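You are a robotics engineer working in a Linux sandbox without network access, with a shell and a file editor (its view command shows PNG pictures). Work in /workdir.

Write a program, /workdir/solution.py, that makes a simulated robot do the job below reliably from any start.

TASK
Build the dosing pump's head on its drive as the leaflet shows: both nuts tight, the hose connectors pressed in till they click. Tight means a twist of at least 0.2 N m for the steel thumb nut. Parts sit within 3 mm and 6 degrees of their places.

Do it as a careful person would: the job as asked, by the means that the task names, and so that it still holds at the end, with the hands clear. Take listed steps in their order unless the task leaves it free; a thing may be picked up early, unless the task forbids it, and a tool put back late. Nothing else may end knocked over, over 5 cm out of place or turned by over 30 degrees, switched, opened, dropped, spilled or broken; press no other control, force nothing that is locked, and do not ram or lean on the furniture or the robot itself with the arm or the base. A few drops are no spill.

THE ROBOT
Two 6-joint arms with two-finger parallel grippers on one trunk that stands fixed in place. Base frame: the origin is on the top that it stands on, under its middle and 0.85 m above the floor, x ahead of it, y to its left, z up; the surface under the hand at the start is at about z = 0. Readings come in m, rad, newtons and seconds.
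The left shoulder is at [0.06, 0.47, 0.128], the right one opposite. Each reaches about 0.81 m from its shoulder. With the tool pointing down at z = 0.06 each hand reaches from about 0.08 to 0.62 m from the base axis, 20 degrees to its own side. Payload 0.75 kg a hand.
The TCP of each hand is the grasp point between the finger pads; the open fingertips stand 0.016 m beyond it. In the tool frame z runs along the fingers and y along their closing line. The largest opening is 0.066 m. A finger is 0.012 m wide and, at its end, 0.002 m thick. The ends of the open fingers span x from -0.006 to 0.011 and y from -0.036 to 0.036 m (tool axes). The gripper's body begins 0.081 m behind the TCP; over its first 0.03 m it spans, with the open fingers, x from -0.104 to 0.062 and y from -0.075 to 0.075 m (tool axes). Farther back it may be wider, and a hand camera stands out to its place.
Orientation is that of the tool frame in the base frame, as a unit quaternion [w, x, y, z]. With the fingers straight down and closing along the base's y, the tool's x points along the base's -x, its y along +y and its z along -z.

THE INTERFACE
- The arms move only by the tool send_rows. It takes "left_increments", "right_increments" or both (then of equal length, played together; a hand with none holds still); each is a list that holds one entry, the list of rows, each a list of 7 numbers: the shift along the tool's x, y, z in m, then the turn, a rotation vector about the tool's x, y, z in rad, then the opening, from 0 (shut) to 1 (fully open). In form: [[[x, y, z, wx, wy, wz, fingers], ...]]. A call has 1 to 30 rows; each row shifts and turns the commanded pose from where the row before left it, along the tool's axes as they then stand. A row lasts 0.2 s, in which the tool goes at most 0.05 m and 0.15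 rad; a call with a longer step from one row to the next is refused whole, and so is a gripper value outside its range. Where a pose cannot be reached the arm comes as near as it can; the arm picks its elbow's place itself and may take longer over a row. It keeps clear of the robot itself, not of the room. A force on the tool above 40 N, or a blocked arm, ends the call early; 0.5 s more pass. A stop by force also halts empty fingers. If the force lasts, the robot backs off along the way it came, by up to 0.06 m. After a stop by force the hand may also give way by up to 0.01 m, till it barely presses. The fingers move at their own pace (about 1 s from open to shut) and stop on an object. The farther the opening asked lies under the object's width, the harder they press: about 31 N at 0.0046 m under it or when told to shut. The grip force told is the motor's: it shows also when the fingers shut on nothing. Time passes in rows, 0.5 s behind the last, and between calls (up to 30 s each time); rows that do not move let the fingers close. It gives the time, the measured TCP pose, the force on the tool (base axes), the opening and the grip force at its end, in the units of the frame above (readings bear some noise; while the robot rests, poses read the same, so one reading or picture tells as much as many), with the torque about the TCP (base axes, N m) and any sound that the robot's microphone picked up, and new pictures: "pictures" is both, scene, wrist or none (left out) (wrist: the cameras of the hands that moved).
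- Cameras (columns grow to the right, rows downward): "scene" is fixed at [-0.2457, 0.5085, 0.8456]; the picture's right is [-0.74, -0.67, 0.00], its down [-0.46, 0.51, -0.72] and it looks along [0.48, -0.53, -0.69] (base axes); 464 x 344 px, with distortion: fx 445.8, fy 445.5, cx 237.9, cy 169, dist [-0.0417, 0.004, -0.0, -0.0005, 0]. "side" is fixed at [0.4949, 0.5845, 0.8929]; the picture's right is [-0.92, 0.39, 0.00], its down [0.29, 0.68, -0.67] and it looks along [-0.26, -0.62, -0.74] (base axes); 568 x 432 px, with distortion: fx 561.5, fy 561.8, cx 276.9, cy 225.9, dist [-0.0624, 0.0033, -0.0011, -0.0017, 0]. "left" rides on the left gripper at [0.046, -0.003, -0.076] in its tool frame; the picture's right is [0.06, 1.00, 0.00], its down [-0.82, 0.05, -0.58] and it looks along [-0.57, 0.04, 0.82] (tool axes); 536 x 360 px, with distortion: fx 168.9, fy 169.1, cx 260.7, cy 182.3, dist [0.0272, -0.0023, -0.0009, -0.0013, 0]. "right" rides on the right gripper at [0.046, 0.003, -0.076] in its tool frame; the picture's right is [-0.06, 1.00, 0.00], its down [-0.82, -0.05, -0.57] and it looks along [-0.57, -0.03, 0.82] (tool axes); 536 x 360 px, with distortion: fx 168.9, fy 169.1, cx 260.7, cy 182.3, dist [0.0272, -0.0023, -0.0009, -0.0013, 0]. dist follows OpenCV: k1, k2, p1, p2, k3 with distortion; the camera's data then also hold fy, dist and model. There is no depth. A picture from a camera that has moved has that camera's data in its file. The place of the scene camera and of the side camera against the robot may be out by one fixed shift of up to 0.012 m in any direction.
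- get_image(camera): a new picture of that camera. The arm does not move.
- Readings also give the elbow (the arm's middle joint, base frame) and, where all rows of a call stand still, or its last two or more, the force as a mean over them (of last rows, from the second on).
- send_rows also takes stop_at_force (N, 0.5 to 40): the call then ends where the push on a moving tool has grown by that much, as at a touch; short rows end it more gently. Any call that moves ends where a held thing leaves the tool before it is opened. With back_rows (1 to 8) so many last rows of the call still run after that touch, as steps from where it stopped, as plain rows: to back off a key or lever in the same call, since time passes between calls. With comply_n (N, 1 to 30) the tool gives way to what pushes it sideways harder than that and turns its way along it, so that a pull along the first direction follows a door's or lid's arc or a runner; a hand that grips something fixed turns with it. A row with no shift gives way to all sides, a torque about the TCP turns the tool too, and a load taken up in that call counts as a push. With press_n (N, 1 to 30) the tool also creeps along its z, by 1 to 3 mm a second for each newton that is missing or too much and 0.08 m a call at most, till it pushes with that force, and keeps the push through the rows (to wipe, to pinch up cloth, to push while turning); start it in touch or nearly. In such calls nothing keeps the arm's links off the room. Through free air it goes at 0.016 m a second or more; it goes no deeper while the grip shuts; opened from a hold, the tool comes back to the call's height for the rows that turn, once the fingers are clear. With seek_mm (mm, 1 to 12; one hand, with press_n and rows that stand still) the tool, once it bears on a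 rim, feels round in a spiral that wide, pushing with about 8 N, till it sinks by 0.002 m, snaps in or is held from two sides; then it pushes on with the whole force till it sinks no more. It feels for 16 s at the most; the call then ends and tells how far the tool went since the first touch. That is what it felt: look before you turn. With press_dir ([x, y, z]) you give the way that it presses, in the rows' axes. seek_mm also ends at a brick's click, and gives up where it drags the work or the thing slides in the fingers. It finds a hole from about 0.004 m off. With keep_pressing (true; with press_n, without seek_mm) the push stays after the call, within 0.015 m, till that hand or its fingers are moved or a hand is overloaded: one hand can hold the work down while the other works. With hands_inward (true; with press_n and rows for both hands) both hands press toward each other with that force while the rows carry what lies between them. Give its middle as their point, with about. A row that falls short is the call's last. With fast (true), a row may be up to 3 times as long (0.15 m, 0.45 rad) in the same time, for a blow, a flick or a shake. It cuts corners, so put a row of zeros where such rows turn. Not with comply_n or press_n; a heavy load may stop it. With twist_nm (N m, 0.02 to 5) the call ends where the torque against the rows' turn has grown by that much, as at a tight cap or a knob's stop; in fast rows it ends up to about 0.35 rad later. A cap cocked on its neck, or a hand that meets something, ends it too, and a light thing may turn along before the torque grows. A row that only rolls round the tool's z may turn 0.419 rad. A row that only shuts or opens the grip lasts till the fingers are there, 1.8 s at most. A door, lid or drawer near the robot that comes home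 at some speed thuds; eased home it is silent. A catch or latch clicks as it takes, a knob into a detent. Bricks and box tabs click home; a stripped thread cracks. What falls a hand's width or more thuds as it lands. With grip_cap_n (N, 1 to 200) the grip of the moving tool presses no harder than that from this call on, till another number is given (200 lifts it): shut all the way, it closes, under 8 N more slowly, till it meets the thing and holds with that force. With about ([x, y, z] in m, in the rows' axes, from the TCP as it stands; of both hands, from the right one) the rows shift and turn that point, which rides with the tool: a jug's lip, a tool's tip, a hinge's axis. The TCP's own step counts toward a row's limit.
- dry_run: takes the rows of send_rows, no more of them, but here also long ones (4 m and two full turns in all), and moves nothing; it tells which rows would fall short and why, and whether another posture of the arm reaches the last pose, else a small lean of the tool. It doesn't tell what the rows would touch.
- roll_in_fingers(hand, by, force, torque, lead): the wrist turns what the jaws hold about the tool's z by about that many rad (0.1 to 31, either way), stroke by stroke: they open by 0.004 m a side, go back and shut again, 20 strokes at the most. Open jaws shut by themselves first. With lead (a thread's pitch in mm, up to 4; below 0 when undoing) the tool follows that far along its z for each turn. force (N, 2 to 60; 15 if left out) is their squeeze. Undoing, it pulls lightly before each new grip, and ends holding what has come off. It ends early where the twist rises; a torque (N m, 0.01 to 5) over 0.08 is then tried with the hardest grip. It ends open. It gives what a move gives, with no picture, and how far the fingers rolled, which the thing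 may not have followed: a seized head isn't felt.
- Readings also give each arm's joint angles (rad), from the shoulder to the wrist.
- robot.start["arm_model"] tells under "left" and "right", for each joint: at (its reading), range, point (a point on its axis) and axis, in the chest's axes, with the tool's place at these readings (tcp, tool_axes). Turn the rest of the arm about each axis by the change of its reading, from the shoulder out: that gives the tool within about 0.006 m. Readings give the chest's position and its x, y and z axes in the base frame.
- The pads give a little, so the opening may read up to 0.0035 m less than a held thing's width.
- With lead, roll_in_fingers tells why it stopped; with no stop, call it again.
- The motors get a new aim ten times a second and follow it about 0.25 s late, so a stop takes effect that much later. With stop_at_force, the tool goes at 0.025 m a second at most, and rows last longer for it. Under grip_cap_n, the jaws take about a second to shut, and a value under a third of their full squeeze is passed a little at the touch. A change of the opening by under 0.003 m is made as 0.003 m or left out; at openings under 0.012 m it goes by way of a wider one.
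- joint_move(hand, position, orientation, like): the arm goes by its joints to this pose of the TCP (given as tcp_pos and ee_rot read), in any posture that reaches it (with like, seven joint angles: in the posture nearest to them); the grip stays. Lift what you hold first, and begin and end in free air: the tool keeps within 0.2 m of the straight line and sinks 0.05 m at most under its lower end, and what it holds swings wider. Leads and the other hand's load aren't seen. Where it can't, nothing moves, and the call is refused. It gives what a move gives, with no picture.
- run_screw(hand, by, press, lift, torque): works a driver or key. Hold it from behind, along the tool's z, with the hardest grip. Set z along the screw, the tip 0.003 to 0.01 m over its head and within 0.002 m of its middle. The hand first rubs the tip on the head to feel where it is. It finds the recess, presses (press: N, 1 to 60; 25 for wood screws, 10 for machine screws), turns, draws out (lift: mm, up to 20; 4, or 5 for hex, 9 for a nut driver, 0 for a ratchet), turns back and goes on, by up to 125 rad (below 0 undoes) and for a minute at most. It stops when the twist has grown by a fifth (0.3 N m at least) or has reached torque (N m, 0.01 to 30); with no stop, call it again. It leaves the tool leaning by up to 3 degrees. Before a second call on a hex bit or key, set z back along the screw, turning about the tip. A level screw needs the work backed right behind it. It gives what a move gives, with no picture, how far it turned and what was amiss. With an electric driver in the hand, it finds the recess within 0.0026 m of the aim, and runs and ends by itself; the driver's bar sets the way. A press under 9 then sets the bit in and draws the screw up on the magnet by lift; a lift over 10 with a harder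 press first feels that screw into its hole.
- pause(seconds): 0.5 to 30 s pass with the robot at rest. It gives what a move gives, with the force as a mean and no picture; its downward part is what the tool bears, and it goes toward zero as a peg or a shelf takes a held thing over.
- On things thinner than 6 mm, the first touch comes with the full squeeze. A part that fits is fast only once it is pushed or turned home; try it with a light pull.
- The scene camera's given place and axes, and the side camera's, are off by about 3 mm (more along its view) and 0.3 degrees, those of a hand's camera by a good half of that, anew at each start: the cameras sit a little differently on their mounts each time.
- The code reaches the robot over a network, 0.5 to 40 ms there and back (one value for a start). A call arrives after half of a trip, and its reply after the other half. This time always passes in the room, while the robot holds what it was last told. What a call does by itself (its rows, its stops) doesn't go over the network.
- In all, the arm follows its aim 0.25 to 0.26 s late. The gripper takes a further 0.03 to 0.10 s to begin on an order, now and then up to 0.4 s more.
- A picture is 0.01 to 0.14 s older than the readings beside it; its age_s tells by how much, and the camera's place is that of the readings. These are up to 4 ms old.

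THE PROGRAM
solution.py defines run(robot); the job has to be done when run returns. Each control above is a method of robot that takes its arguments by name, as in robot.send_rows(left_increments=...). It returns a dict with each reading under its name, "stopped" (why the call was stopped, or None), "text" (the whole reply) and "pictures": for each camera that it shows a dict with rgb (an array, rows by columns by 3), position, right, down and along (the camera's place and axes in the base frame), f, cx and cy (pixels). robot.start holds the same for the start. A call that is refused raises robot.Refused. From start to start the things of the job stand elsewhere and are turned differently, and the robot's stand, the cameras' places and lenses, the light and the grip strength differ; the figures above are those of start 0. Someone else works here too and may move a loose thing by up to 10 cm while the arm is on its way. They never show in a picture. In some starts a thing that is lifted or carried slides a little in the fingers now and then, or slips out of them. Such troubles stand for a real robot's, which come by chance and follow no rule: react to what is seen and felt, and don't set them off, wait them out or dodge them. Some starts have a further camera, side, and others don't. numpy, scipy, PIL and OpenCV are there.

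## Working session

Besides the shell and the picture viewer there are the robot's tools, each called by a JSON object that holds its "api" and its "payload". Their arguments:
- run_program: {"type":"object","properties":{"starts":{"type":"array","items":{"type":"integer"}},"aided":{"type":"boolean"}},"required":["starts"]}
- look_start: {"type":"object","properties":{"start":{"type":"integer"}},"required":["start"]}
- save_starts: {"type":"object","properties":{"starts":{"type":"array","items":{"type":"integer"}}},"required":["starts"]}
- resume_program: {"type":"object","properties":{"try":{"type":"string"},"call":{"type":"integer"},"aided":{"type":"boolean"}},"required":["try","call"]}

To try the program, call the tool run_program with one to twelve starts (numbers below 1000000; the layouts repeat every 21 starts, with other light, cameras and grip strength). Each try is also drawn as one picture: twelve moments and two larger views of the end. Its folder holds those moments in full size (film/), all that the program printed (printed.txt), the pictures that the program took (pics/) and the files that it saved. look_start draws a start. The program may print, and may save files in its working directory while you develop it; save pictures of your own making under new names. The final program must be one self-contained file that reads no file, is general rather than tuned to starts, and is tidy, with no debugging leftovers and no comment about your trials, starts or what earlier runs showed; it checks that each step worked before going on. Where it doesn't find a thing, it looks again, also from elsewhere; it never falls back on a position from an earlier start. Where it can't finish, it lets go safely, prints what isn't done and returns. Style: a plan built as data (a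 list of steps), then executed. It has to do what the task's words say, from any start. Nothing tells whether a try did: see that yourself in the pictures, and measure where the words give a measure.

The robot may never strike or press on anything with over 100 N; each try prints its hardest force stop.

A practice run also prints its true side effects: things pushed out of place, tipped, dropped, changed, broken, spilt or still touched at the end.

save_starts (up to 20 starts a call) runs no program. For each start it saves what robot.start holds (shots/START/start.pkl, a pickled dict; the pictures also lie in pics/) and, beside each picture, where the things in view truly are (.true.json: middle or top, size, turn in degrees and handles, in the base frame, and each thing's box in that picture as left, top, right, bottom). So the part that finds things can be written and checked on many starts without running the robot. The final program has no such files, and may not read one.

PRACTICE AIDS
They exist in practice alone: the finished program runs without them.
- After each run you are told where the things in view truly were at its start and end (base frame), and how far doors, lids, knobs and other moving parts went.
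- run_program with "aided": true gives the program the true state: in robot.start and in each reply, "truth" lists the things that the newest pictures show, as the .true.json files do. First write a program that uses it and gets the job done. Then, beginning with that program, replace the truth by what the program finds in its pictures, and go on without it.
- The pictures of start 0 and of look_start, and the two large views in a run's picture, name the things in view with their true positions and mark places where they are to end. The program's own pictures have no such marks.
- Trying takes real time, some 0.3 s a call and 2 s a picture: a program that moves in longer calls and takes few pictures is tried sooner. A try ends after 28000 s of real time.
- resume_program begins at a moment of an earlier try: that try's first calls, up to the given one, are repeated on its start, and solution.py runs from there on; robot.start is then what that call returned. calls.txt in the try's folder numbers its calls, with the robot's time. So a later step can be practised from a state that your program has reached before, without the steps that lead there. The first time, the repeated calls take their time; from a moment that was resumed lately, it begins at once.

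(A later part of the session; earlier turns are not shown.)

```bash
cd /workdir && cat s/50_arm.py s/40_calib.py
```

```text
# ------------------------------------------------------------------------------------ motion

ROW_SHIFT, ROW_TURN = 45.0, 0.135      # what a row covers at full speed
FRICTION = np.array([3.7, 9.6, 8.0, 3.3, 3.9, 3.7]) * 1e-3      # lag at which a joint begins to turn
WAIST_LIMIT = 1.34                     # turned farther inward, the arm would meet the robot's body
FOLDED = 2.2                           # with the elbow bent farther, the hand may meet the arm's foot
STIFFNESS = np.array([45, 265, 230, 40, 60, 7]) * 1e3           # N mm per rad of lag
DRY = [0]  #D


def top_speed(q):
    """The longest row. As the elbow straightens, the joints' drag reads as an ever greater force on the tool."""
    return ROW_SHIFT * np.clip((q[2] - .4) / .8, .25, 1)


def row(twist, T):
    """The six numbers of a row that moves a tool with the pose T by the twist."""
    return np.r_[twist[:3] @ T[:3, :3] / 1000, twist[3:] @ T[:3, :3]].tolist()


class Arm:
    """One arm. Its joints rest short of their aims by friction and weight: the lag. Each move
    adds the lag that is to be expected, and corrects that figure by where the joints came to rest."""

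    def __init__(self, robot, hand, calibration):
        self.robot, self.hand, self.calibration = robot, hand, calibration
        self.chain = calibration.chains[hand]
        self.handedness = np.sign(self.chain.axes[5] @ self.chain.home[:3, 2])
        self.reply = robot.start
        self.lag = self._play(self.q)[0]
        self.asked_opening = min(self.opening, FULL_OPENING)

    def reading(self, name):
        return self.reply[f'{self.hand}_{name}']

    @property
    def q(self):
        return np.array(self.reading('joint angles'))[JOINTS]

    @property
    def opening(self):
        return 1000 * self.reading('opening')

    @property
    def grip(self):
        """The last number of a row."""
        return float(np.clip(self.asked_opening / FULL_OPENING, 0, 1))

    @property
    def tool(self):
        return self.tool_at(self.q)

    def tool_at(self, q):
        return self.calibration.links(self.hand, q)[0]

    def solve(self, goal, near=None, margin=.1):
        """Joint readings that reach the goal with some margin left in every joint, or None."""
        q = self.calibration.readings(self.hand, goal, near)
        if q is None or (q < self.chain.limits[:, 0] + margin).any() or (q > self.chain.limits[:, 1] - margin).any():
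            return None
        return q if q[0] < WAIST_LIMIT - .17 * margin and q[2] > .28 + margin and q[4] > .1 + margin else None

    def _play(self, q):
        """The middle and the half width of the band in which each joint's lag lies."""
        lever = self.chain.levers(q)
        middle = np.array([0, 1 - 40 * lever[1], -8.3, -100 * lever[3], -90 * lever[4], 0]) * 1e-3
        return middle, FRICTION + np.array([0, .03 * (lever[1] - .35), 0, 0, 0, 0])

    def stays_clear(self, path):
        """Asks the robot whether the arm stays clear of itself along the path, with a little to spare."""
        if max(q[2] for q in path) < FOLDED:
            return True
        postures = [self.q + self.lag] + [q + [0, 0, .03, 0, 0, 0] for q in path[::-int(np.ceil(len(path) / 30))][::-1]]
        poses = [self.chain.forward(q)[0] for q in postures]
        rows = [[*row(twist_to(a, b), a), self.grip] for a, b in zip(poses, poses[1:])]
        DRY[0] += 1  #D
        try:
            return 'fall short' not in self.robot.dry_run(**{self.hand + '_increments': [rows]})['text']
        except self.robot.Refused:
            return True

    def line(self, goal, speed=ROW_SHIFT, start=None):
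        """The joint readings, row by row, of a straight move."""
        q = self.q if start is None else start
        T, path = self.tool_at(q), []
        twist = twist_to(T, goal)
        count = int(np.ceil(max(length(twist[:3]) / min(speed, top_speed(q)), length(twist[3:]) / ROW_TURN, 1)))
        for share in np.arange(1, count + 1) / count:
            q = self.calibration.readings(self.hand, nudged(T, share * twist), q)
            if q is None:
                raise Failed('a pose is out of reach')
            path.append(q)
        return path

    def sweep(self, goal, start):
        """The joint readings, row by row, of a move on which the joints turn together."""
        postures = np.linspace(start, goal, 9)
        poses = [self.chain.forward(q)[0] for q in postures]
        twists = [twist_to(a, b) for a, b in zip(poses, poses[1:])]
        rows = np.cumsum([0] + [max(length(twist[:3]) / top_speed((a + b) / 2), length(twist[3:]) / ROW_TURN, 1e-6)
                                for twist, a, b in zip(twists, postures, postures[1:])])
        marks = np.linspace(0, rows[-1], int(np.ceil(rows[-1])) + 1)[1:]
        return [start + share * (goal - start) for share in np.interp(marks, rows, np.linspace(0, 1, 9))]

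    def follow(self, path, opening=None, touching=False):
        """Runs along the path and comes gently to rest; touching says that something may hold it up."""
        if opening is not None:
            self.asked_opening = opening
        last = path[-1] - ([self.q] + path)[-2]
        if abs(last).max() > .02:
            path = path[:-1] + [path[-1] - .4 * last, path[-1] - .1 * last, path[-1]]
        else:
            path = path + path[-1:]
        start = q = self.q
        middle, band = self._play(q)
        side = np.clip((self.lag - middle) / band, -1, 1)
        aims = [q + self.lag]
        for goal in path:
            side = np.clip(side + (goal - q) / 5e-4, -1, 1)
            middle, band = self._play(goal)
            aims.append(goal + middle + side * band)
            q = goal
        rows = self._rows([self.chain.forward(aim)[0] for aim in aims])
        for first in range(0, len(rows), 30):
            self.send(rows[first:first + 30])
        self.lag = aims[-1] - self.q
        if not touching:
            if self.reading('force')[2] > 27:
                raise Failed(f'the {self.hand} hand has come down on something')
            slid = (abs(self.q - start) > 4e-3) & (abs(side) == 1)
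            usual = np.where(slid, middle + side * band, np.clip(self.lag, middle - band, middle + band))
            self.lag += .7 * (usual - self.lag)

    def _rows(self, aims):
        rows = []
        for a, b in zip(aims, aims[1:]):
            twist = twist_to(a, b)
            count = int(np.ceil(max(length(twist[:3]) / 49.5, length(twist[3:]) / .149, 1)))
            rows += [row(twist / count, nudged(a, share * twist)) for share in np.arange(count) / count]
        return rows

    def send(self, rows, **options):
        rows = [[*map(float, move), self.grip] for move in rows]
        try:
            self.reply = self.robot.send_rows(**{self.hand + '_increments': [rows]}, pictures='none', **options)
        except self.robot.Refused as refusal:
            raise Failed(f'a move of the {self.hand} arm was refused ({refusal})') from refusal
        if self.reply['stopped'] or 'out of reach' in self.reply['text']:
            self.lag = np.zeros(6)
            if not (options and 'torque' in str(self.reply['stopped'])):
                raise Failed(f'the {self.hand} arm was stopped ({self.reply["stopped"] or "out of reach"})')

    def go(self, goal, speed=ROW_SHIFT, **options):
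        self.follow(self.line(goal, speed), **options)

    def press(self, goal, force):
        """Aims the joints so that the fingertips, if they are held up at the goal, push straight down."""
        q = self.line(goal)[-1]
        T, axes, points = self.chain.forward(q)
        torques = -force * joint_twists(axes, points, T[:3, 3] + 15 * T[:3, 2])[2]
        aims = np.linspace(self.q + self.lag, q + self._play(q)[0] + torques / STIFFNESS, 4 if force > 3 else 2)
        self.send(self._rows([self.chain.forward(aim)[0] for aim in aims]) + [[0] * 6] * 2 * (force > 3))
        self.lag = aims[-1] - self.q

    @property
    def spin(self):
        """How far the wrist is rolled about the tool's z."""
        return self.handedness * self.q[5]

    def rolled(self, goal, spin):
        """The goal pose, turned about the tool's z until the wrist has this spin."""
        q = self.calibration.readings(self.hand, goal)
        if q is None:
            raise Failed('a pose is out of reach')
        return self.tool_at(np.r_[q[:5], self.handedness * spin])

    def roll(self, by, step, **options):
        """Rolls the wrist alone about the tool's z, in 28 rows at most, and tells how far it went."""
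        start = self.q
        amount = by + np.sign(by) * FRICTION[5] - self.handedness * self.lag[5]
        count = max(int(np.ceil(abs(amount) / step)), 1)
        self.send([[0, 0, 0, 0, 0, amount / count]] * min(count, 28) + [[0] * 6] * 2, **options)
        if not self.reply['stopped']:
            self.lag += start - self.q
            self.lag[5] += self.handedness * amount * min(28 / count, 1)
        return self.handedness * (self.q[5] - start[5])

    def set_fingers(self, opening):
        self.asked_opening = opening
        self.send([[0] * 6])

    def shoot(self):
        return Shot(self.hand, self.robot.get_image(camera=self.hand)['pictures'][self.hand], self.q, self.opening)


# ------------------------------------------------------------------ kinematics and calibration

JOINTS = [0, 1, 3, 4, 5, 6]      # the readings that belong to the six real joints
READING_NOISE = 0.9e-3
HAND_CENTRE = 120.0              # the hand's weight acts this far behind the TCP


def rotation_of(quaternion):
    w, *axis = unit(np.array(quaternion, float))
    return turn(unit(np.array(axis)) * 2 * np.arctan2(length(axis), w))


def straightened(columns):
    u, _, v = np.linalg.svd(np.array(columns, float).T)
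    return u @ v


def stated_pose(picture):
    """The pose in the base frame that a picture gives for its camera."""
    axes = straightened([picture[axis] for axis in ('right', 'down', 'along')])
    return pose(1000 * np.array(picture['position']), axes)


@dataclass
class Shot:
    """A picture from a hand's camera, with the readings that go with it."""
    hand: str
    picture: dict
    q: np.ndarray
    opening: float


class Chain:
    """The joints of one arm, in the base frame."""

    def __init__(self, start, hand):
        model, chest = start['arm_model'][hand], np.array(start['chest position'])
        self.zero = np.array(model['at'])[JOINTS]
        self.limits = np.array(model['range'])[JOINTS]
        self.points = 1000 * (np.array(model['point'])[JOINTS] + chest)
        self.axes = unit(np.array(model['axis'], float)[JOINTS])
        self.home = pose(1000 * (np.array(model['tcp']) + chest), straightened(model['tool_axes']))

    def forward(self, q):
        """The tool's pose, and the axis of each joint with a point on it."""
        R, shift, axes, points = np.eye(3), np.zeros(3), np.empty((6, 3)), np.empty((6, 3))
        for i in range(6):
            axes[i], points[i] = R @ self.axes[i], R @ self.points[i] + shift
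            R = R @ turn(self.axes[i] * (q[i] - self.zero[i]))
            shift = points[i] - R @ self.points[i]
        return pose(shift, R) @ self.home, axes, points

    def levers(self, q):
        """The lever that the hand's weight has about each joint, in m."""
        T, axes, points = self.forward(q)
        arm = T[:3, 3] - HAND_CENTRE * T[:3, 2] - points
        return (axes[:, 1] * arm[:, 0] - axes[:, 0] * arm[:, 1]) / 1000

    def inverse(self, goal, q):
        """Joint angles near q that reach the goal, or None."""
        for _ in range(14):
            T, axes, points = self.forward(q)
            miss = twist_to(T, goal)
            if length(miss[:3]) < .02 and length(miss[3:]) < 1e-4:
                return q
            step = np.linalg.solve(joint_twists(axes, points, T[:3, 3]) + 1e-9 * np.eye(6), miss)
            q = q + step / max(1, abs(step).max() / .5)
        return None

    def usual_posture(self, goal):
        """A guess at the joint angles, with the elbow up and the forearm not rolled."""
        wrist = goal[:3, 3] - 200 * goal[:3, 2]
        q = np.array([heading(wrist - self.points[0]) * np.sign(self.axes[0, 2]), 0.2, 1.5, 0.0, 1.3, 0.0])
        T, axes, _ = self.forward(q)
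        R = T[:3, :3]
        q[5] = heading(R.T @ swing(goal[:3, 2], R[:, 2]) @ goal[:3, 0]) * np.sign(axes[5] @ R[:, 2])
        return q


def joint_twists(axes, points, place):
    return np.vstack([np.cross(axes, place - points).T, axes.T])


class Calibration:
    """Where the station stands, and how the hands truly lie against their readings.

    The unknowns are the station's x, y and yaw in the base frame and, for each arm, the offsets of
    its six joints, the sag of shoulder, elbow and wrist, and the twist of its camera on its mount.
    """
    SAGGING = np.array([[0, 1, 0, 0, 0, 0], [0, 0, 1, 0, 0, 0], [0, 0, 0, 1, 1, 0]], float).T
    ARM_SPREAD = np.r_[[.02] * 3, [.03] * 2, .04, [.012] * 3, [1.5] * 3, [.004] * 3]

    def __init__(self, start):
        self.chains = {hand: Chain(start, hand) for hand in HANDS}
        self.mounts, self.sightings = {}, []
        arm = np.r_[np.zeros(6), 0, -.025, -.012, np.zeros(6)]
        self.expected = np.r_[np.zeros(3), arm, arm]
        self.deviation = np.r_[12, 12, .02, self.ARM_SPREAD, self.ARM_SPREAD]
        for hand in HANDS:
            tool = pose(1000 * np.array(start[hand + '_tcp_pos']), rotation_of(start[hand + '_ee_rot']))
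            self.mounts[hand] = inverse(tool) @ stated_pose(start['pictures'][hand])
        self.values, self.covariance = self.expected.copy(), spread(self.deviation)

    @staticmethod
    def _columns(hand):
        first = 3 + 15 * HANDS.index(hand)
        return slice(first, first + 15)

    @property
    def base(self):
        """The base frame's pose in the station frame."""
        return inverse(pose((*self.values[:2], 0), turn(self.values[2] * Z)))

    def set_station(self, place, yaw):
        self.values[:3] = self.expected[:3] = (*place[:2], yaw)

    def check_mount(self, hand, picture):
        """Corrects the camera's place on the hand by where the open fingers show in its picture."""
        view = View(picture, self.mounts[hand])
        fit = max((fit_shape(FINGERS, np.eye(4), [view], spread([2] * 3, [1e-5] * 3), (6, 4, 2.5, 1.5), guess=pose(off))
                   for off in product((0, -3, 3), repeat=3)), key=lambda fit: fit.score)
        if fit.score > .75:
            self.mounts[hand] = inverse(fit.T) @ view.T
            self.deviation[self._columns(hand)][9:12] = .4
        return fit.score > .75

    def mount(self, hand):
        twist = self.values[self._columns(hand)][9:]
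        return self.mounts[hand] @ pose(twist[:3], turn(twist[3:]))

    def _bend(self, hand, q):
        values = self.values[self._columns(hand)]
        return values[:6] + self.chains[hand].levers(q) * (self.SAGGING @ values[6:9])

    def links(self, hand, q):
        """The tool's true pose at readings q, and the joints' axes with a point on each."""
        T, axes, points = self.chains[hand].forward(q + self._bend(hand, q))
        base = self.base
        return base @ T, axes @ base[:3, :3].T, apply(base, points)

    def readings(self, hand, goal, near=None):
        """The joint readings at which the tool truly has the goal pose, or None."""
        chain, goal = self.chains[hand], inverse(self.base) @ goal
        q = chain.inverse(goal, chain.usual_posture(goal) if near is None else near + self._bend(hand, near))
        if q is None:
            return None
        if near is None:
            q[5] = wrap(q[5])
        return q - self._bend(hand, q - self._bend(hand, q))

    def camera(self, hand, q):
        """The camera's pose, how it depends on the unknowns, and its covariance from the readings."""
        tool, axes, points = self.links(hand, q)
        T = tool @ self.mount(hand)
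        joints = joint_twists(axes, points, T[:3, 3])
        slope = np.zeros((6, len(self.values)))
        slope[:3, :2] = -self.base[:3, :2]
        slope[:, 2] = np.r_[-np.cross(Z, T[:3, 3]), -Z]
        slope[:, self._columns(hand)] = np.c_[joints, joints * self.chains[hand].levers(q) @ self.SAGGING,
                                              np.kron(np.eye(2), T[:3, :3])]
        return T, slope, READING_NOISE ** 2 * joints @ joints.T + spread([.25] * 3, [5e-4] * 3)

    def solve(self):
        """Solves for the unknowns from all the camera poses that were measured."""
        for _ in range(3 if len(self.sightings) < 12 else 1):
            weight = np.diag(self.deviation ** -2.0)
            pull = weight @ (self.expected - self.values)
            for hand, q, T, covariance in self.sightings:
                predicted, slope, noise = self.camera(hand, q)
                miss, trust = twist_to(predicted, T), np.linalg.inv(covariance + noise)
                doubt = np.linalg.inv(covariance + noise + slope @ self.covariance @ slope.T)
                trust /= 1 + miss @ doubt @ miss / 30
                weight += slope.T @ trust @ slope
                pull += slope.T @ trust @ miss
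            self.values = self.values + np.linalg.solve(weight, pull)
        self.covariance = np.linalg.inv(weight)

    def settle(self, shots, landmarks):
        """Learns one arm anew. The first fit may take the wrong edges, so each shot is tried as the first."""
        hand, outcomes = shots[0].hand, []
        others = [sighting for sighting in self.sightings if sighting[0] != hand]
        for first in range(len(shots)):
            self.sightings, self.values = list(others), self.expected.copy()
            self.covariance = spread(self.deviation)
            self.solve()
            for shot in shots[first:] + shots[:first]:
                self.locate(shot, landmarks)
            self.sightings = list(others)
            agreement = sum(self.locate(shot, landmarks).agreement for shot in shots)
            outcomes.append((agreement, self.sightings, self.values, self.covariance))
        dbg('settle', hand, *[round(o[0]) for o in outcomes])  #D
        _, self.sightings, self.values, self.covariance = max(outcomes, key=lambda outcome: outcome[0])

    def expect(self, shot):
        """The view of a shot as the readings have it, and the covariance of its camera's pose."""
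        T, slope, noise = self.camera(shot.hand, shot.q)
        view = View(shot.picture, T)
        view.tool = T @ inverse(self.mount(shot.hand))
        view.cover_fingers(view.tool, shot.opening)
        return view, noise + slope @ self.covariance @ slope.T

    def locate(self, shot, landmarks, blockers=(), loaded=False, learn=True):
        """The view of a shot, with its camera's pose fitted to the edges of the landmarks if they show."""
        view, covariance = self.expect(shot)
        prior = 2 * covariance + loaded * spread([1.5] * 3, [.008] * 3)
        doubt = view.focal[0] * (np.sqrt(np.trace(prior[3:, 3:])) + np.sqrt(np.trace(prior[:3, :3])) / 250)
        reaches = [r for r in (13, 9, 6, 4) if r < 2.5 * doubt] + [3, 2, 1.5]
        twists = np.random.default_rng(0).multivariate_normal(np.zeros(6), 1.5 * covariance, int(doubt ** 2 / 40))
        guesses = [None] + [nudged(pose(view.eye), twist) @ pose(-view.eye) for twist in twists[:60 * (not loaded)]]
        fit = max((fit_shape(landmarks, np.eye(4), [view], prior, reaches, blockers, view.eye, guess)
                   for guess in guesses), key=lambda fit: fit.score * fit.count ** .5)
        view.score, view.doubt, view.count = fit.score, doubt, fit.count  #D
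        view.agreement = fit.score * fit.count
        if fit.score > .55 and fit.count >= 20:
            view.anchor(fit.T)
            if learn:
                covariance = np.linalg.inv(fit.weight + np.linalg.inv(spread([30] * 3, [.2] * 3)))
                self.sightings.append((shot.hand, shot.q, nudged(view.T, -covariance @ fit.pull), covariance))
                self.solve()
        return view
```

```bash
cd /workdir && cp -r s x/s_before_ctx11 && sed -n 236,298p s/70_job.py; cat v.sh; cat t16.py; cat t17.py; cat off.py
```

```text
                for z in np.arange(0, seat.depth + 2, 4)]
        fit = max(fits, key=lambda fit: fit.score + .05 * (fit.T[2, 3] - seat.poses[0][2, 3] < HOME))
        dbg('on seat', kind, *[f'{f.score:.2f}/{f.count}@{f.T[2, 3]:.1f}' for f in fits[:5]], fit.T[:3, 3], angle(fit.T[:3, 2], Z) / DEG)  #D
        part = Part(kind, fit.T)
        return part if fit.score > SEEN and fit.count > 15 and seat.holds(part) else None

    def seated(self, step, views):
        """The step's part, if it is on its seat. A roller is known by its hiding the blue rotor round the pin."""
        if step.kind != 'roller':
            return self.standing(step.kind, self.seat(final(step)), views)
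        around = np.arange(16) * np.pi / 8
        ring = apply(self.home(step), np.c_[5.5 * np.cos(around), 5.5 * np.sin(around), np.full(16, -7.5)])
        blue = np.concatenate([view.tints(ring, 'blue')[view.shows(ring, self.blockers())]
                               for view in nearest(views, self.home(step), 4)])
        dbg('on pin', len(blue), (blue > .38).mean())  #D
        return Part(step.kind, self.home(step)) if len(blue) > 2 and (blue > .38).mean() < .2 else None

    def is_home(self, part, step):
        """Whether a part that is on its seat is all the way down. A connector tells that by its click."""
        if step.action == 'press':
            return step in self.clicked
        return part.place[2] - step.place[2] < HOME and part.tilt < 5 * DEG

    def refit(self, part, view, play):
        """Fits a loose part anew, given play mm of doubt about its place; tells whether it was seen."""
        tilt = .04 if part.tilt > .05 else .015
        others = LOOKALIKES.get(part.kind, []) * (play > 2 and (part.kind != 'connector' or part.lying))
        fits = [fit_shape(part.shape, T, [view], spread([play, play, .6], [tilt, tilt, play / 30]),
                          [r for r in (10, 6) if r < 3 * play] + [4, 2.5, 1.5], self.blockers(part))
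                for T in [part.T] + [part.T @ other for other in others]]
        fit = max(fits, key=lambda fit: fit.score + .1 * (fit is fits[0]))
        dbg('   refit', view.score, *[f'{f.score:.2f}/{f.count}' for f in fits], twist_to(part.T, fit.T)[:3], twist_to(part.T, fit.T)[3:] / DEG)  #D
        if fit.seen:
            part.T = fit.T
        return fit.seen

    def see_load(self, holder=None, first=False):
        """Finds where the held part is now; it may have slid down in the fingers, or turned between them."""
        load, part = self.load, self.load.part
        if load.arm.opening < load.handle.width - 4:
            raise Failed(f'the {part.kind} slipped out of the fingers')
        view = self.look(load.arm, holder)
        axes, centre = np.kron(np.eye(2), view.tool[:3, :3]), np.array(load.handle.centre, float)
        start, blockers = view.tool @ load.hold, self.blockers(part)

        def fit_within(prior, down=0, along=0, pitch=0):
            slide = np.r_[along * view.tool[:3, 0] - down * Z, pitch * view.tool[:3, 1]]
            guess = nudged(start @ pose(centre), slide) @ pose(-centre)
            return fit_shape(part.shape, start, [view], prior, (5, 3, 2, 1.5), blockers, centre, guess)

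        fit = fit_within(axes @ spread([1.2, .5, .8], [.03, .05, .04]) @ axes.T)
        change = axes.T @ twist_to(start @ pose(centre), fit.T @ pose(centre))
        displaced = length(change[[0, 2]]) > 1.3 or abs(change[4]) > 4 * DEG
        dbg('   load', view.score, getattr(view, 'note', ''), f'fit {fit.score:.2f}/{fit.count}', change[:3], change[3:] / DEG, 'at', fit.T[:3, 3], true_of(self, part, fit.T))  #D
        if displaced or fit.score < .55:
            prior = axes @ spread([2, .7, 1], [.04, .25, .05]) @ axes.T + spread([0, 0, 6], [0] * 3)
            slid = max((fit_within(prior, *slide) for slide in SLIDES), key=lambda fit: fit.score)
            e = axes.T @ twist_to(start @ pose(centre), slid.T @ pose(centre)); dbg(f'     slid {slid.score:.2f}', e[:3], round(e[4] / DEG), true_of(self, part, slid.T))  #D
            if slid.seen and slid.score > fit.score + (-.02 if displaced else .12):
                fit, first = slid, True
        if fit.score < .25:
            raise Failed(f'the {part.kind} does not lie in the fingers as it should')
        if first:
#!/bin/bash
# v.sh run from to : compact dbg lines between two call numbers
awk -v a=$2 -v b=$3 '{n=substr($1,2)+0; if(n>=a&&n<=b)print}' runs/$1/dbg.txt | grep -v "settle\|survey\|leaflet\|== state\|MISSED" | sed -E 's/np.float64\(([0-9.]+)\)/\1/g; s/\.0([],])/\1/g; s/ +/ /g; s/\[ /[/g; s/; the commanded.*//; s/vis-read \[[^]]*\]//; s/holder ([0-9.]+\/[0-9]+) \[[^]]*\] [-0-9.]+/h\1/' | cut -c1-${4:-200}
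from dev import *
run,a,b=sys.argv[1],int(sys.argv[2]),int(sys.argv[3]); h=sys.argv[4] if len(sys.argv)>4 else 'right'
st,L=load(run)
for i in range(a-1,b):
    n,k,r,_=L[i]
    if n!='send_rows': print(i+1,n); continue
    if h+'_increments' not in k: print(i+1,'other'); continue
    R=np.array(k[h+'_increments'][0]); t=[l for l in r['text'].split('\n') if l and not l.startswith(('left_','right_','chest','clock','pictures','truth'))]
    print(i+1,'%.0f'%r['clock'],len(R),(R[:,:3].sum(0)*1000).round(1),R[:,3:6].sum(0).round(2),'g%.0f'%(R[-1,6]*66),'->',(np.array(r[h+'_tcp_pos'])*1000).round(1),'q5 %.2f'%r[h+'_joint angles'][6],'o%.1f'%(r[h+'_opening']*1000),'F',r[h+'_force'],'T',r[h+'_wrist_torque'],' '.join(t)[:60])
from dev import *
run,a,b=sys.argv[1],int(sys.argv[2]),int(sys.argv[3]); names=sys.argv[4:]
st,L=load(run); last=None
for i in range(a-1,b):
    t=L[i][2].get('truth')
    if not t: continue
    t=t['things'] if isinstance(t,dict) else t
    s=' | '.join('%s %s %s/%s'%(x['name'][-5:],(np.array(x['centre'])*1000).round().astype(int),x['yaw'],x.get('tilt')) for x in t if any(n in x['name'] for n in names) and (x['centre'][2]>.06 or 'low' in names))
    if s!=last: print(i+1,s)
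    last=s
"""offline access to a run: job state + views"""
from dev import *
import dev
def state(run,n):
    class U(pickle.Unpickler):
        def persistent_load(s,p): return getattr(dev,p)
        def find_class(s,m,nm):
            return getattr(dev,nm) if hasattr(dev,nm) and not m.startswith(('numpy','builtins')) else super().find_class(m,nm)
    job=Job.__new__(Job); job.__dict__.update(U(open(f'/workdir/runs/{run}/state_{n}.pkl','rb')).load())
    job.done=[s for s in PLAN if s.name in job.done]; job.load=None
    return job
def shot_at(L,i):
    while not L[i-1][2].get('pictures'): i-=1
    h=L[i-1][1]['camera']; j=i-1
    while L[j][0]=='get_image': j-=1
    r=L[j][2]; return Shot(h,L[i-1][2]['pictures'][h],np.array(r[h+'_joint angles'])[JOINTS],1000*r[h+'_opening']),L[i-1][2].get('truth')
def things(t): return t['things'] if isinstance(t,dict) else t
def frame(st):
    d=[t for t in things(st['truth']) if t['name']=='pump drive'][0]; yaw=(d['yaw']+90)*DEG
    return inverse(pose(np.r_[d['centre'][:2],0]*1000+5*turn(yaw*Z)[:,0],turn(yaw*Z)))
```

```bash
cd /workdir && cat s/30_vision.py | sed -n 1,160p
```

```text
# ------------------------------------------------------------------------------------ vision

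# Two convex pieces that enclose one open finger, in the tool frame.
FINGER_HULLS = [np.array(hull, float) for hull in (
    [(-4, 33.6, 18), (6, 33.6, 19), (-4, 37, 18), (8, 37, 18), (13, 48.5, -8), (9, 40, -41), (12, 60, -35),
     (-21, 42, -55), (-21, 64, -50), (-8, 45, -5)],
    [(9, 40, -38), (12, 62, -35), (22, 42, -50), (22, 66, -50), (19, 41, -42), (19, 66, -42), (22, 42, -58),
     (22, 66, -58), (-22, 42, -58), (-22, 42, -52), (-18, 42, -72), (16, 42, -72), (16, 66, -72)])]
FULL_OPENING = 66.0


class View:
    """A picture together with the pose T of the camera that took it."""

    def __init__(self, picture, T):
        red, green, blue = cv2.split(np.asarray(picture['rgb']).astype(np.float32))
        self.image = cv2.merge([red, green, blue, np.maximum(green - np.maximum(red, blue), -10)])
        self.focal = np.array([picture['f'], picture.get('fy', picture['f'])], float)
        self.centre = np.array([picture['cx'], picture['cy']], float)
        self.lens = np.array(picture.get('dist', np.zeros(5)), float)
        self.covered = np.zeros(self.image.shape[:2], np.uint8)
        self.T, self.tool, self.located, self.agreement = T, None, False, 0.0

    @property
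    def eye(self):
        return self.T[:3, 3]

    def anchor(self, T):
        """Corrects the poses of camera and tool so that what seemed to have the pose T lies at the origin."""
        self.T, self.tool, self.located = inverse(T) @ self.T, inverse(T) @ self.tool, True

    def cover_fingers(self, tool, opening):
        for hull, side in product(FINGER_HULLS, (1, -1)):
            corners = self.project(apply(tool, (hull - (FULL_OPENING - opening) / 2 * Y) * [1, side, 1]))
            cv2.fillConvexPoly(self.covered, cv2.convexHull(np.round(corners).astype(np.int32)), 1)
        self.covered = cv2.dilate(self.covered, np.ones((7, 7), np.uint8))

    def project(self, points):
        local = (points - self.eye) @ self.T[:3, :3]
        depth = np.maximum(local[..., 2], 1)
        x, y = local[..., 0] / depth, local[..., 1] / depth
        square = np.minimum(x * x + y * y, 6)
        k1, k2, p1, p2 = self.lens[:4]
        radial = 1 + k1 * square + k2 * square ** 2
        return np.stack([x * radial + 2 * p1 * x * y + p2 * (square + 2 * x * x),
                         y * radial + 2 * p2 * x * y + p1 * (square + 2 * y * y)], -1) * self.focal + self.centre

    def rays(self, pixels):
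        matrix = np.array([[self.focal[0], 0, self.centre[0]], [0, self.focal[1], self.centre[1]], [0, 0, 1]])
        flat = cv2.undistortPoints(np.array(pixels, float).reshape(-1, 1, 2), matrix, self.lens).reshape(-1, 2)
        return unit(np.c_[flat, np.ones(len(flat))] @ self.T[:3, :3].T)

    def on_level(self, pixels, z):
        rays = self.rays(pixels)
        return self.eye + rays * ((z - self.eye[2]) / np.minimum(rays[:, 2], -1e-3))[:, None]

    def shows(self, points, blockers=()):
        """Which points lie in the picture, behind neither the fingers nor the blockers."""
        pixels = self.project(points)
        seen = ((points - self.eye) @ self.T[:3, 2] > 20) & (pixels > 3).all(-1)
        seen &= (pixels < np.array(self.covered.shape[::-1]) - 4).all(-1)
        seen[seen] = self.covered[pixels[seen][:, 1].astype(int), pixels[seen][:, 0].astype(int)] == 0
        for shape, T in blockers:
            back = inverse(T)
            seen[seen] = ~shape.hides(apply(back, points[seen]), apply(back, self.eye), 0.7)
        return seen

    def colours(self, pixels):
        pixels = pixels.astype(np.float32)
        return cv2.remap(self.image, pixels[..., 0], pixels[..., 1], cv2.INTER_CUBIC, borderMode=cv2.BORDER_REPLICATE)

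    def tints(self, points, cue):
        """How strongly the picture has the cue's colour at each point, for its brightness there."""
        colours = self.colours(self.project(points)[None])[0]
        return colours @ CUE_WEIGHTS[CUE[cue]] / (colours[:, :3].mean(1) + 1)

    def nearest_edges(self, pixels, normals, cues, reach):
        """Looks along each normal for an edge of the right kind: how far off it is, and how strong."""
        steps = np.arange(-reach - 2, reach + 2.01, .5)
        across = pixels[:, None] + steps[None, :, None] * normals[:, None]
        along = (normals[:, ::-1] * [1, -1])[:, None]
        profile = (self.colours(across - along) + self.colours(across) + self.colours(across + along)) / 3
        fall = -2 * gaussian_filter1d(profile, 1.2, axis=1, order=1, mode='nearest')
        answer = (fall * CUE_WEIGHTS[cues][:, None]).sum(2)
        plain, stripe = cues == CUE['any'], cues == CUE['stripe']
        answer[plain] = np.sqrt((fall[plain, :, :3] ** 2).mean(2))
        answer[stripe] = -8 * gaussian_filter1d(profile[stripe, :, :3].mean(2), 2, axis=1, order=2, mode='nearest')
        before, here, after, steps = answer[:, 3:-5], answer[:, 4:-4], answer[:, 5:-3], steps[4:-4]
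        merit = np.where((here > before) & (here >= after), np.sqrt(np.maximum(here, 0)), 0)
        best = (merit * np.exp(-(steps / reach) ** 2)).argmax(1)
        before, here, after, merit = (a[np.arange(len(best)), best] for a in (before, here, after, merit))
        fine = .25 * np.clip((after - before) / np.maximum(2 * here - before - after, 1e-6), -1, 1)
        return steps[best] + fine, np.where(merit > 0, here, 0)

    def match(self, shape, T, blockers, reach):
        """Pairs the shape's visible edge points with edges in the picture."""
        eye = apply(inverse(T), self.eye)
        points, along, out, cues = shape.contour(eye)
        seen = self.shows(apply(T, points), blockers) & ~shape.hides(points, eye, -0.6)
        if seen.sum() < 4:
            return None
        points = points[seen]
        pixels = self.project(apply(T, points))
        normals = unit((self.project(apply(T, points + .1 * along[seen])) - pixels)[:, ::-1] * [1, -1])
        normals *= np.sign(((self.project(apply(T, points + .1 * out[seen])) - pixels) * normals).sum(1))[:, None]
        offsets, strength = self.nearest_edges(pixels, normals, cues[seen], reach)
        return points, pixels + offsets[:, None] * normals, normals, np.clip((strength - 1.5) / 5, 0, 1)


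@dataclass
class Fit:
    T: np.ndarray
    score: float          # share of the visible edge points that met an edge in the picture
    count: int            # number of visible edge points
    weight: np.ndarray    # what the edges alone tell about the twist: inverse covariance
    pull: np.ndarray      # ... and the weight times the twist that they still ask for

    @property
    def seen(self):
        """Whether the shape is there; the fewer the points, the more of them may meet edges by chance."""
        return self.count > 10 and self.score > .25 + 1.1 / np.sqrt(self.count)


def fit_shape(shape, start, views, prior, reaches, blockers=(), pivot=(0, 0, 0), guess=None):
    """Moves the shape from its start until its edges lie on those in the pictures.

    prior is the covariance of the twist about pivot, a point in the shape's frame. The search
    begins at guess, if there is one.
    """
    anchor, back = start @ pose(pivot), pose(-np.array(pivot, float))
    stiffness, here = np.linalg.inv(prior), anchor if guess is None else guess @ pose(pivot)
    weight, pull, hits = np.zeros((6, 6)), np.zeros(6), np.zeros(0)
    for reach in reaches:
        matches = [(view, view.match(shape, here @ back, blockers, reach)) for view in views]
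        matches = [(view, found) for view, found in matches if found]
        if not matches:
            return Fit(start, 0.0, 0, np.zeros((6, 6)), np.zeros(6))
        for tolerance in np.maximum(reach * np.array([.5, .35, .25]), .45):
            rows, misses, trust = [], [], []
            for view, (points, pixels, normals, strength) in matches:
                points = apply(here @ back, points)
                seen = view.project(points)
                slope = ((view.project(points + .01 * np.eye(3)[:, None]) - seen) * normals).sum(2).T / .01
                rows.append(np.c_[slope, np.cross(points - here[:3, 3], slope)])
                misses.append(((pixels - seen) * normals).sum(1))
                trust.append(strength)
            rows, misses, trust = np.vstack(rows), np.concatenate(misses), np.concatenate(trust)
            hits = trust / (1 + (misses / .9) ** 4)
            trust = trust / (1 + (misses / tolerance) ** 2) ** 2 / (2 * tolerance) ** 2
            weight, pull = rows.T @ (trust[:, None] * rows), rows.T @ (trust * misses)
            step = np.linalg.solve(weight + stiffness, pull + stiffness @ twist_to(here, anchor))
            here, pull = nudged(here, step), pull - weight @ step
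    return Fit(here @ back, float(hits.mean()), len(hits), weight, pull)
```

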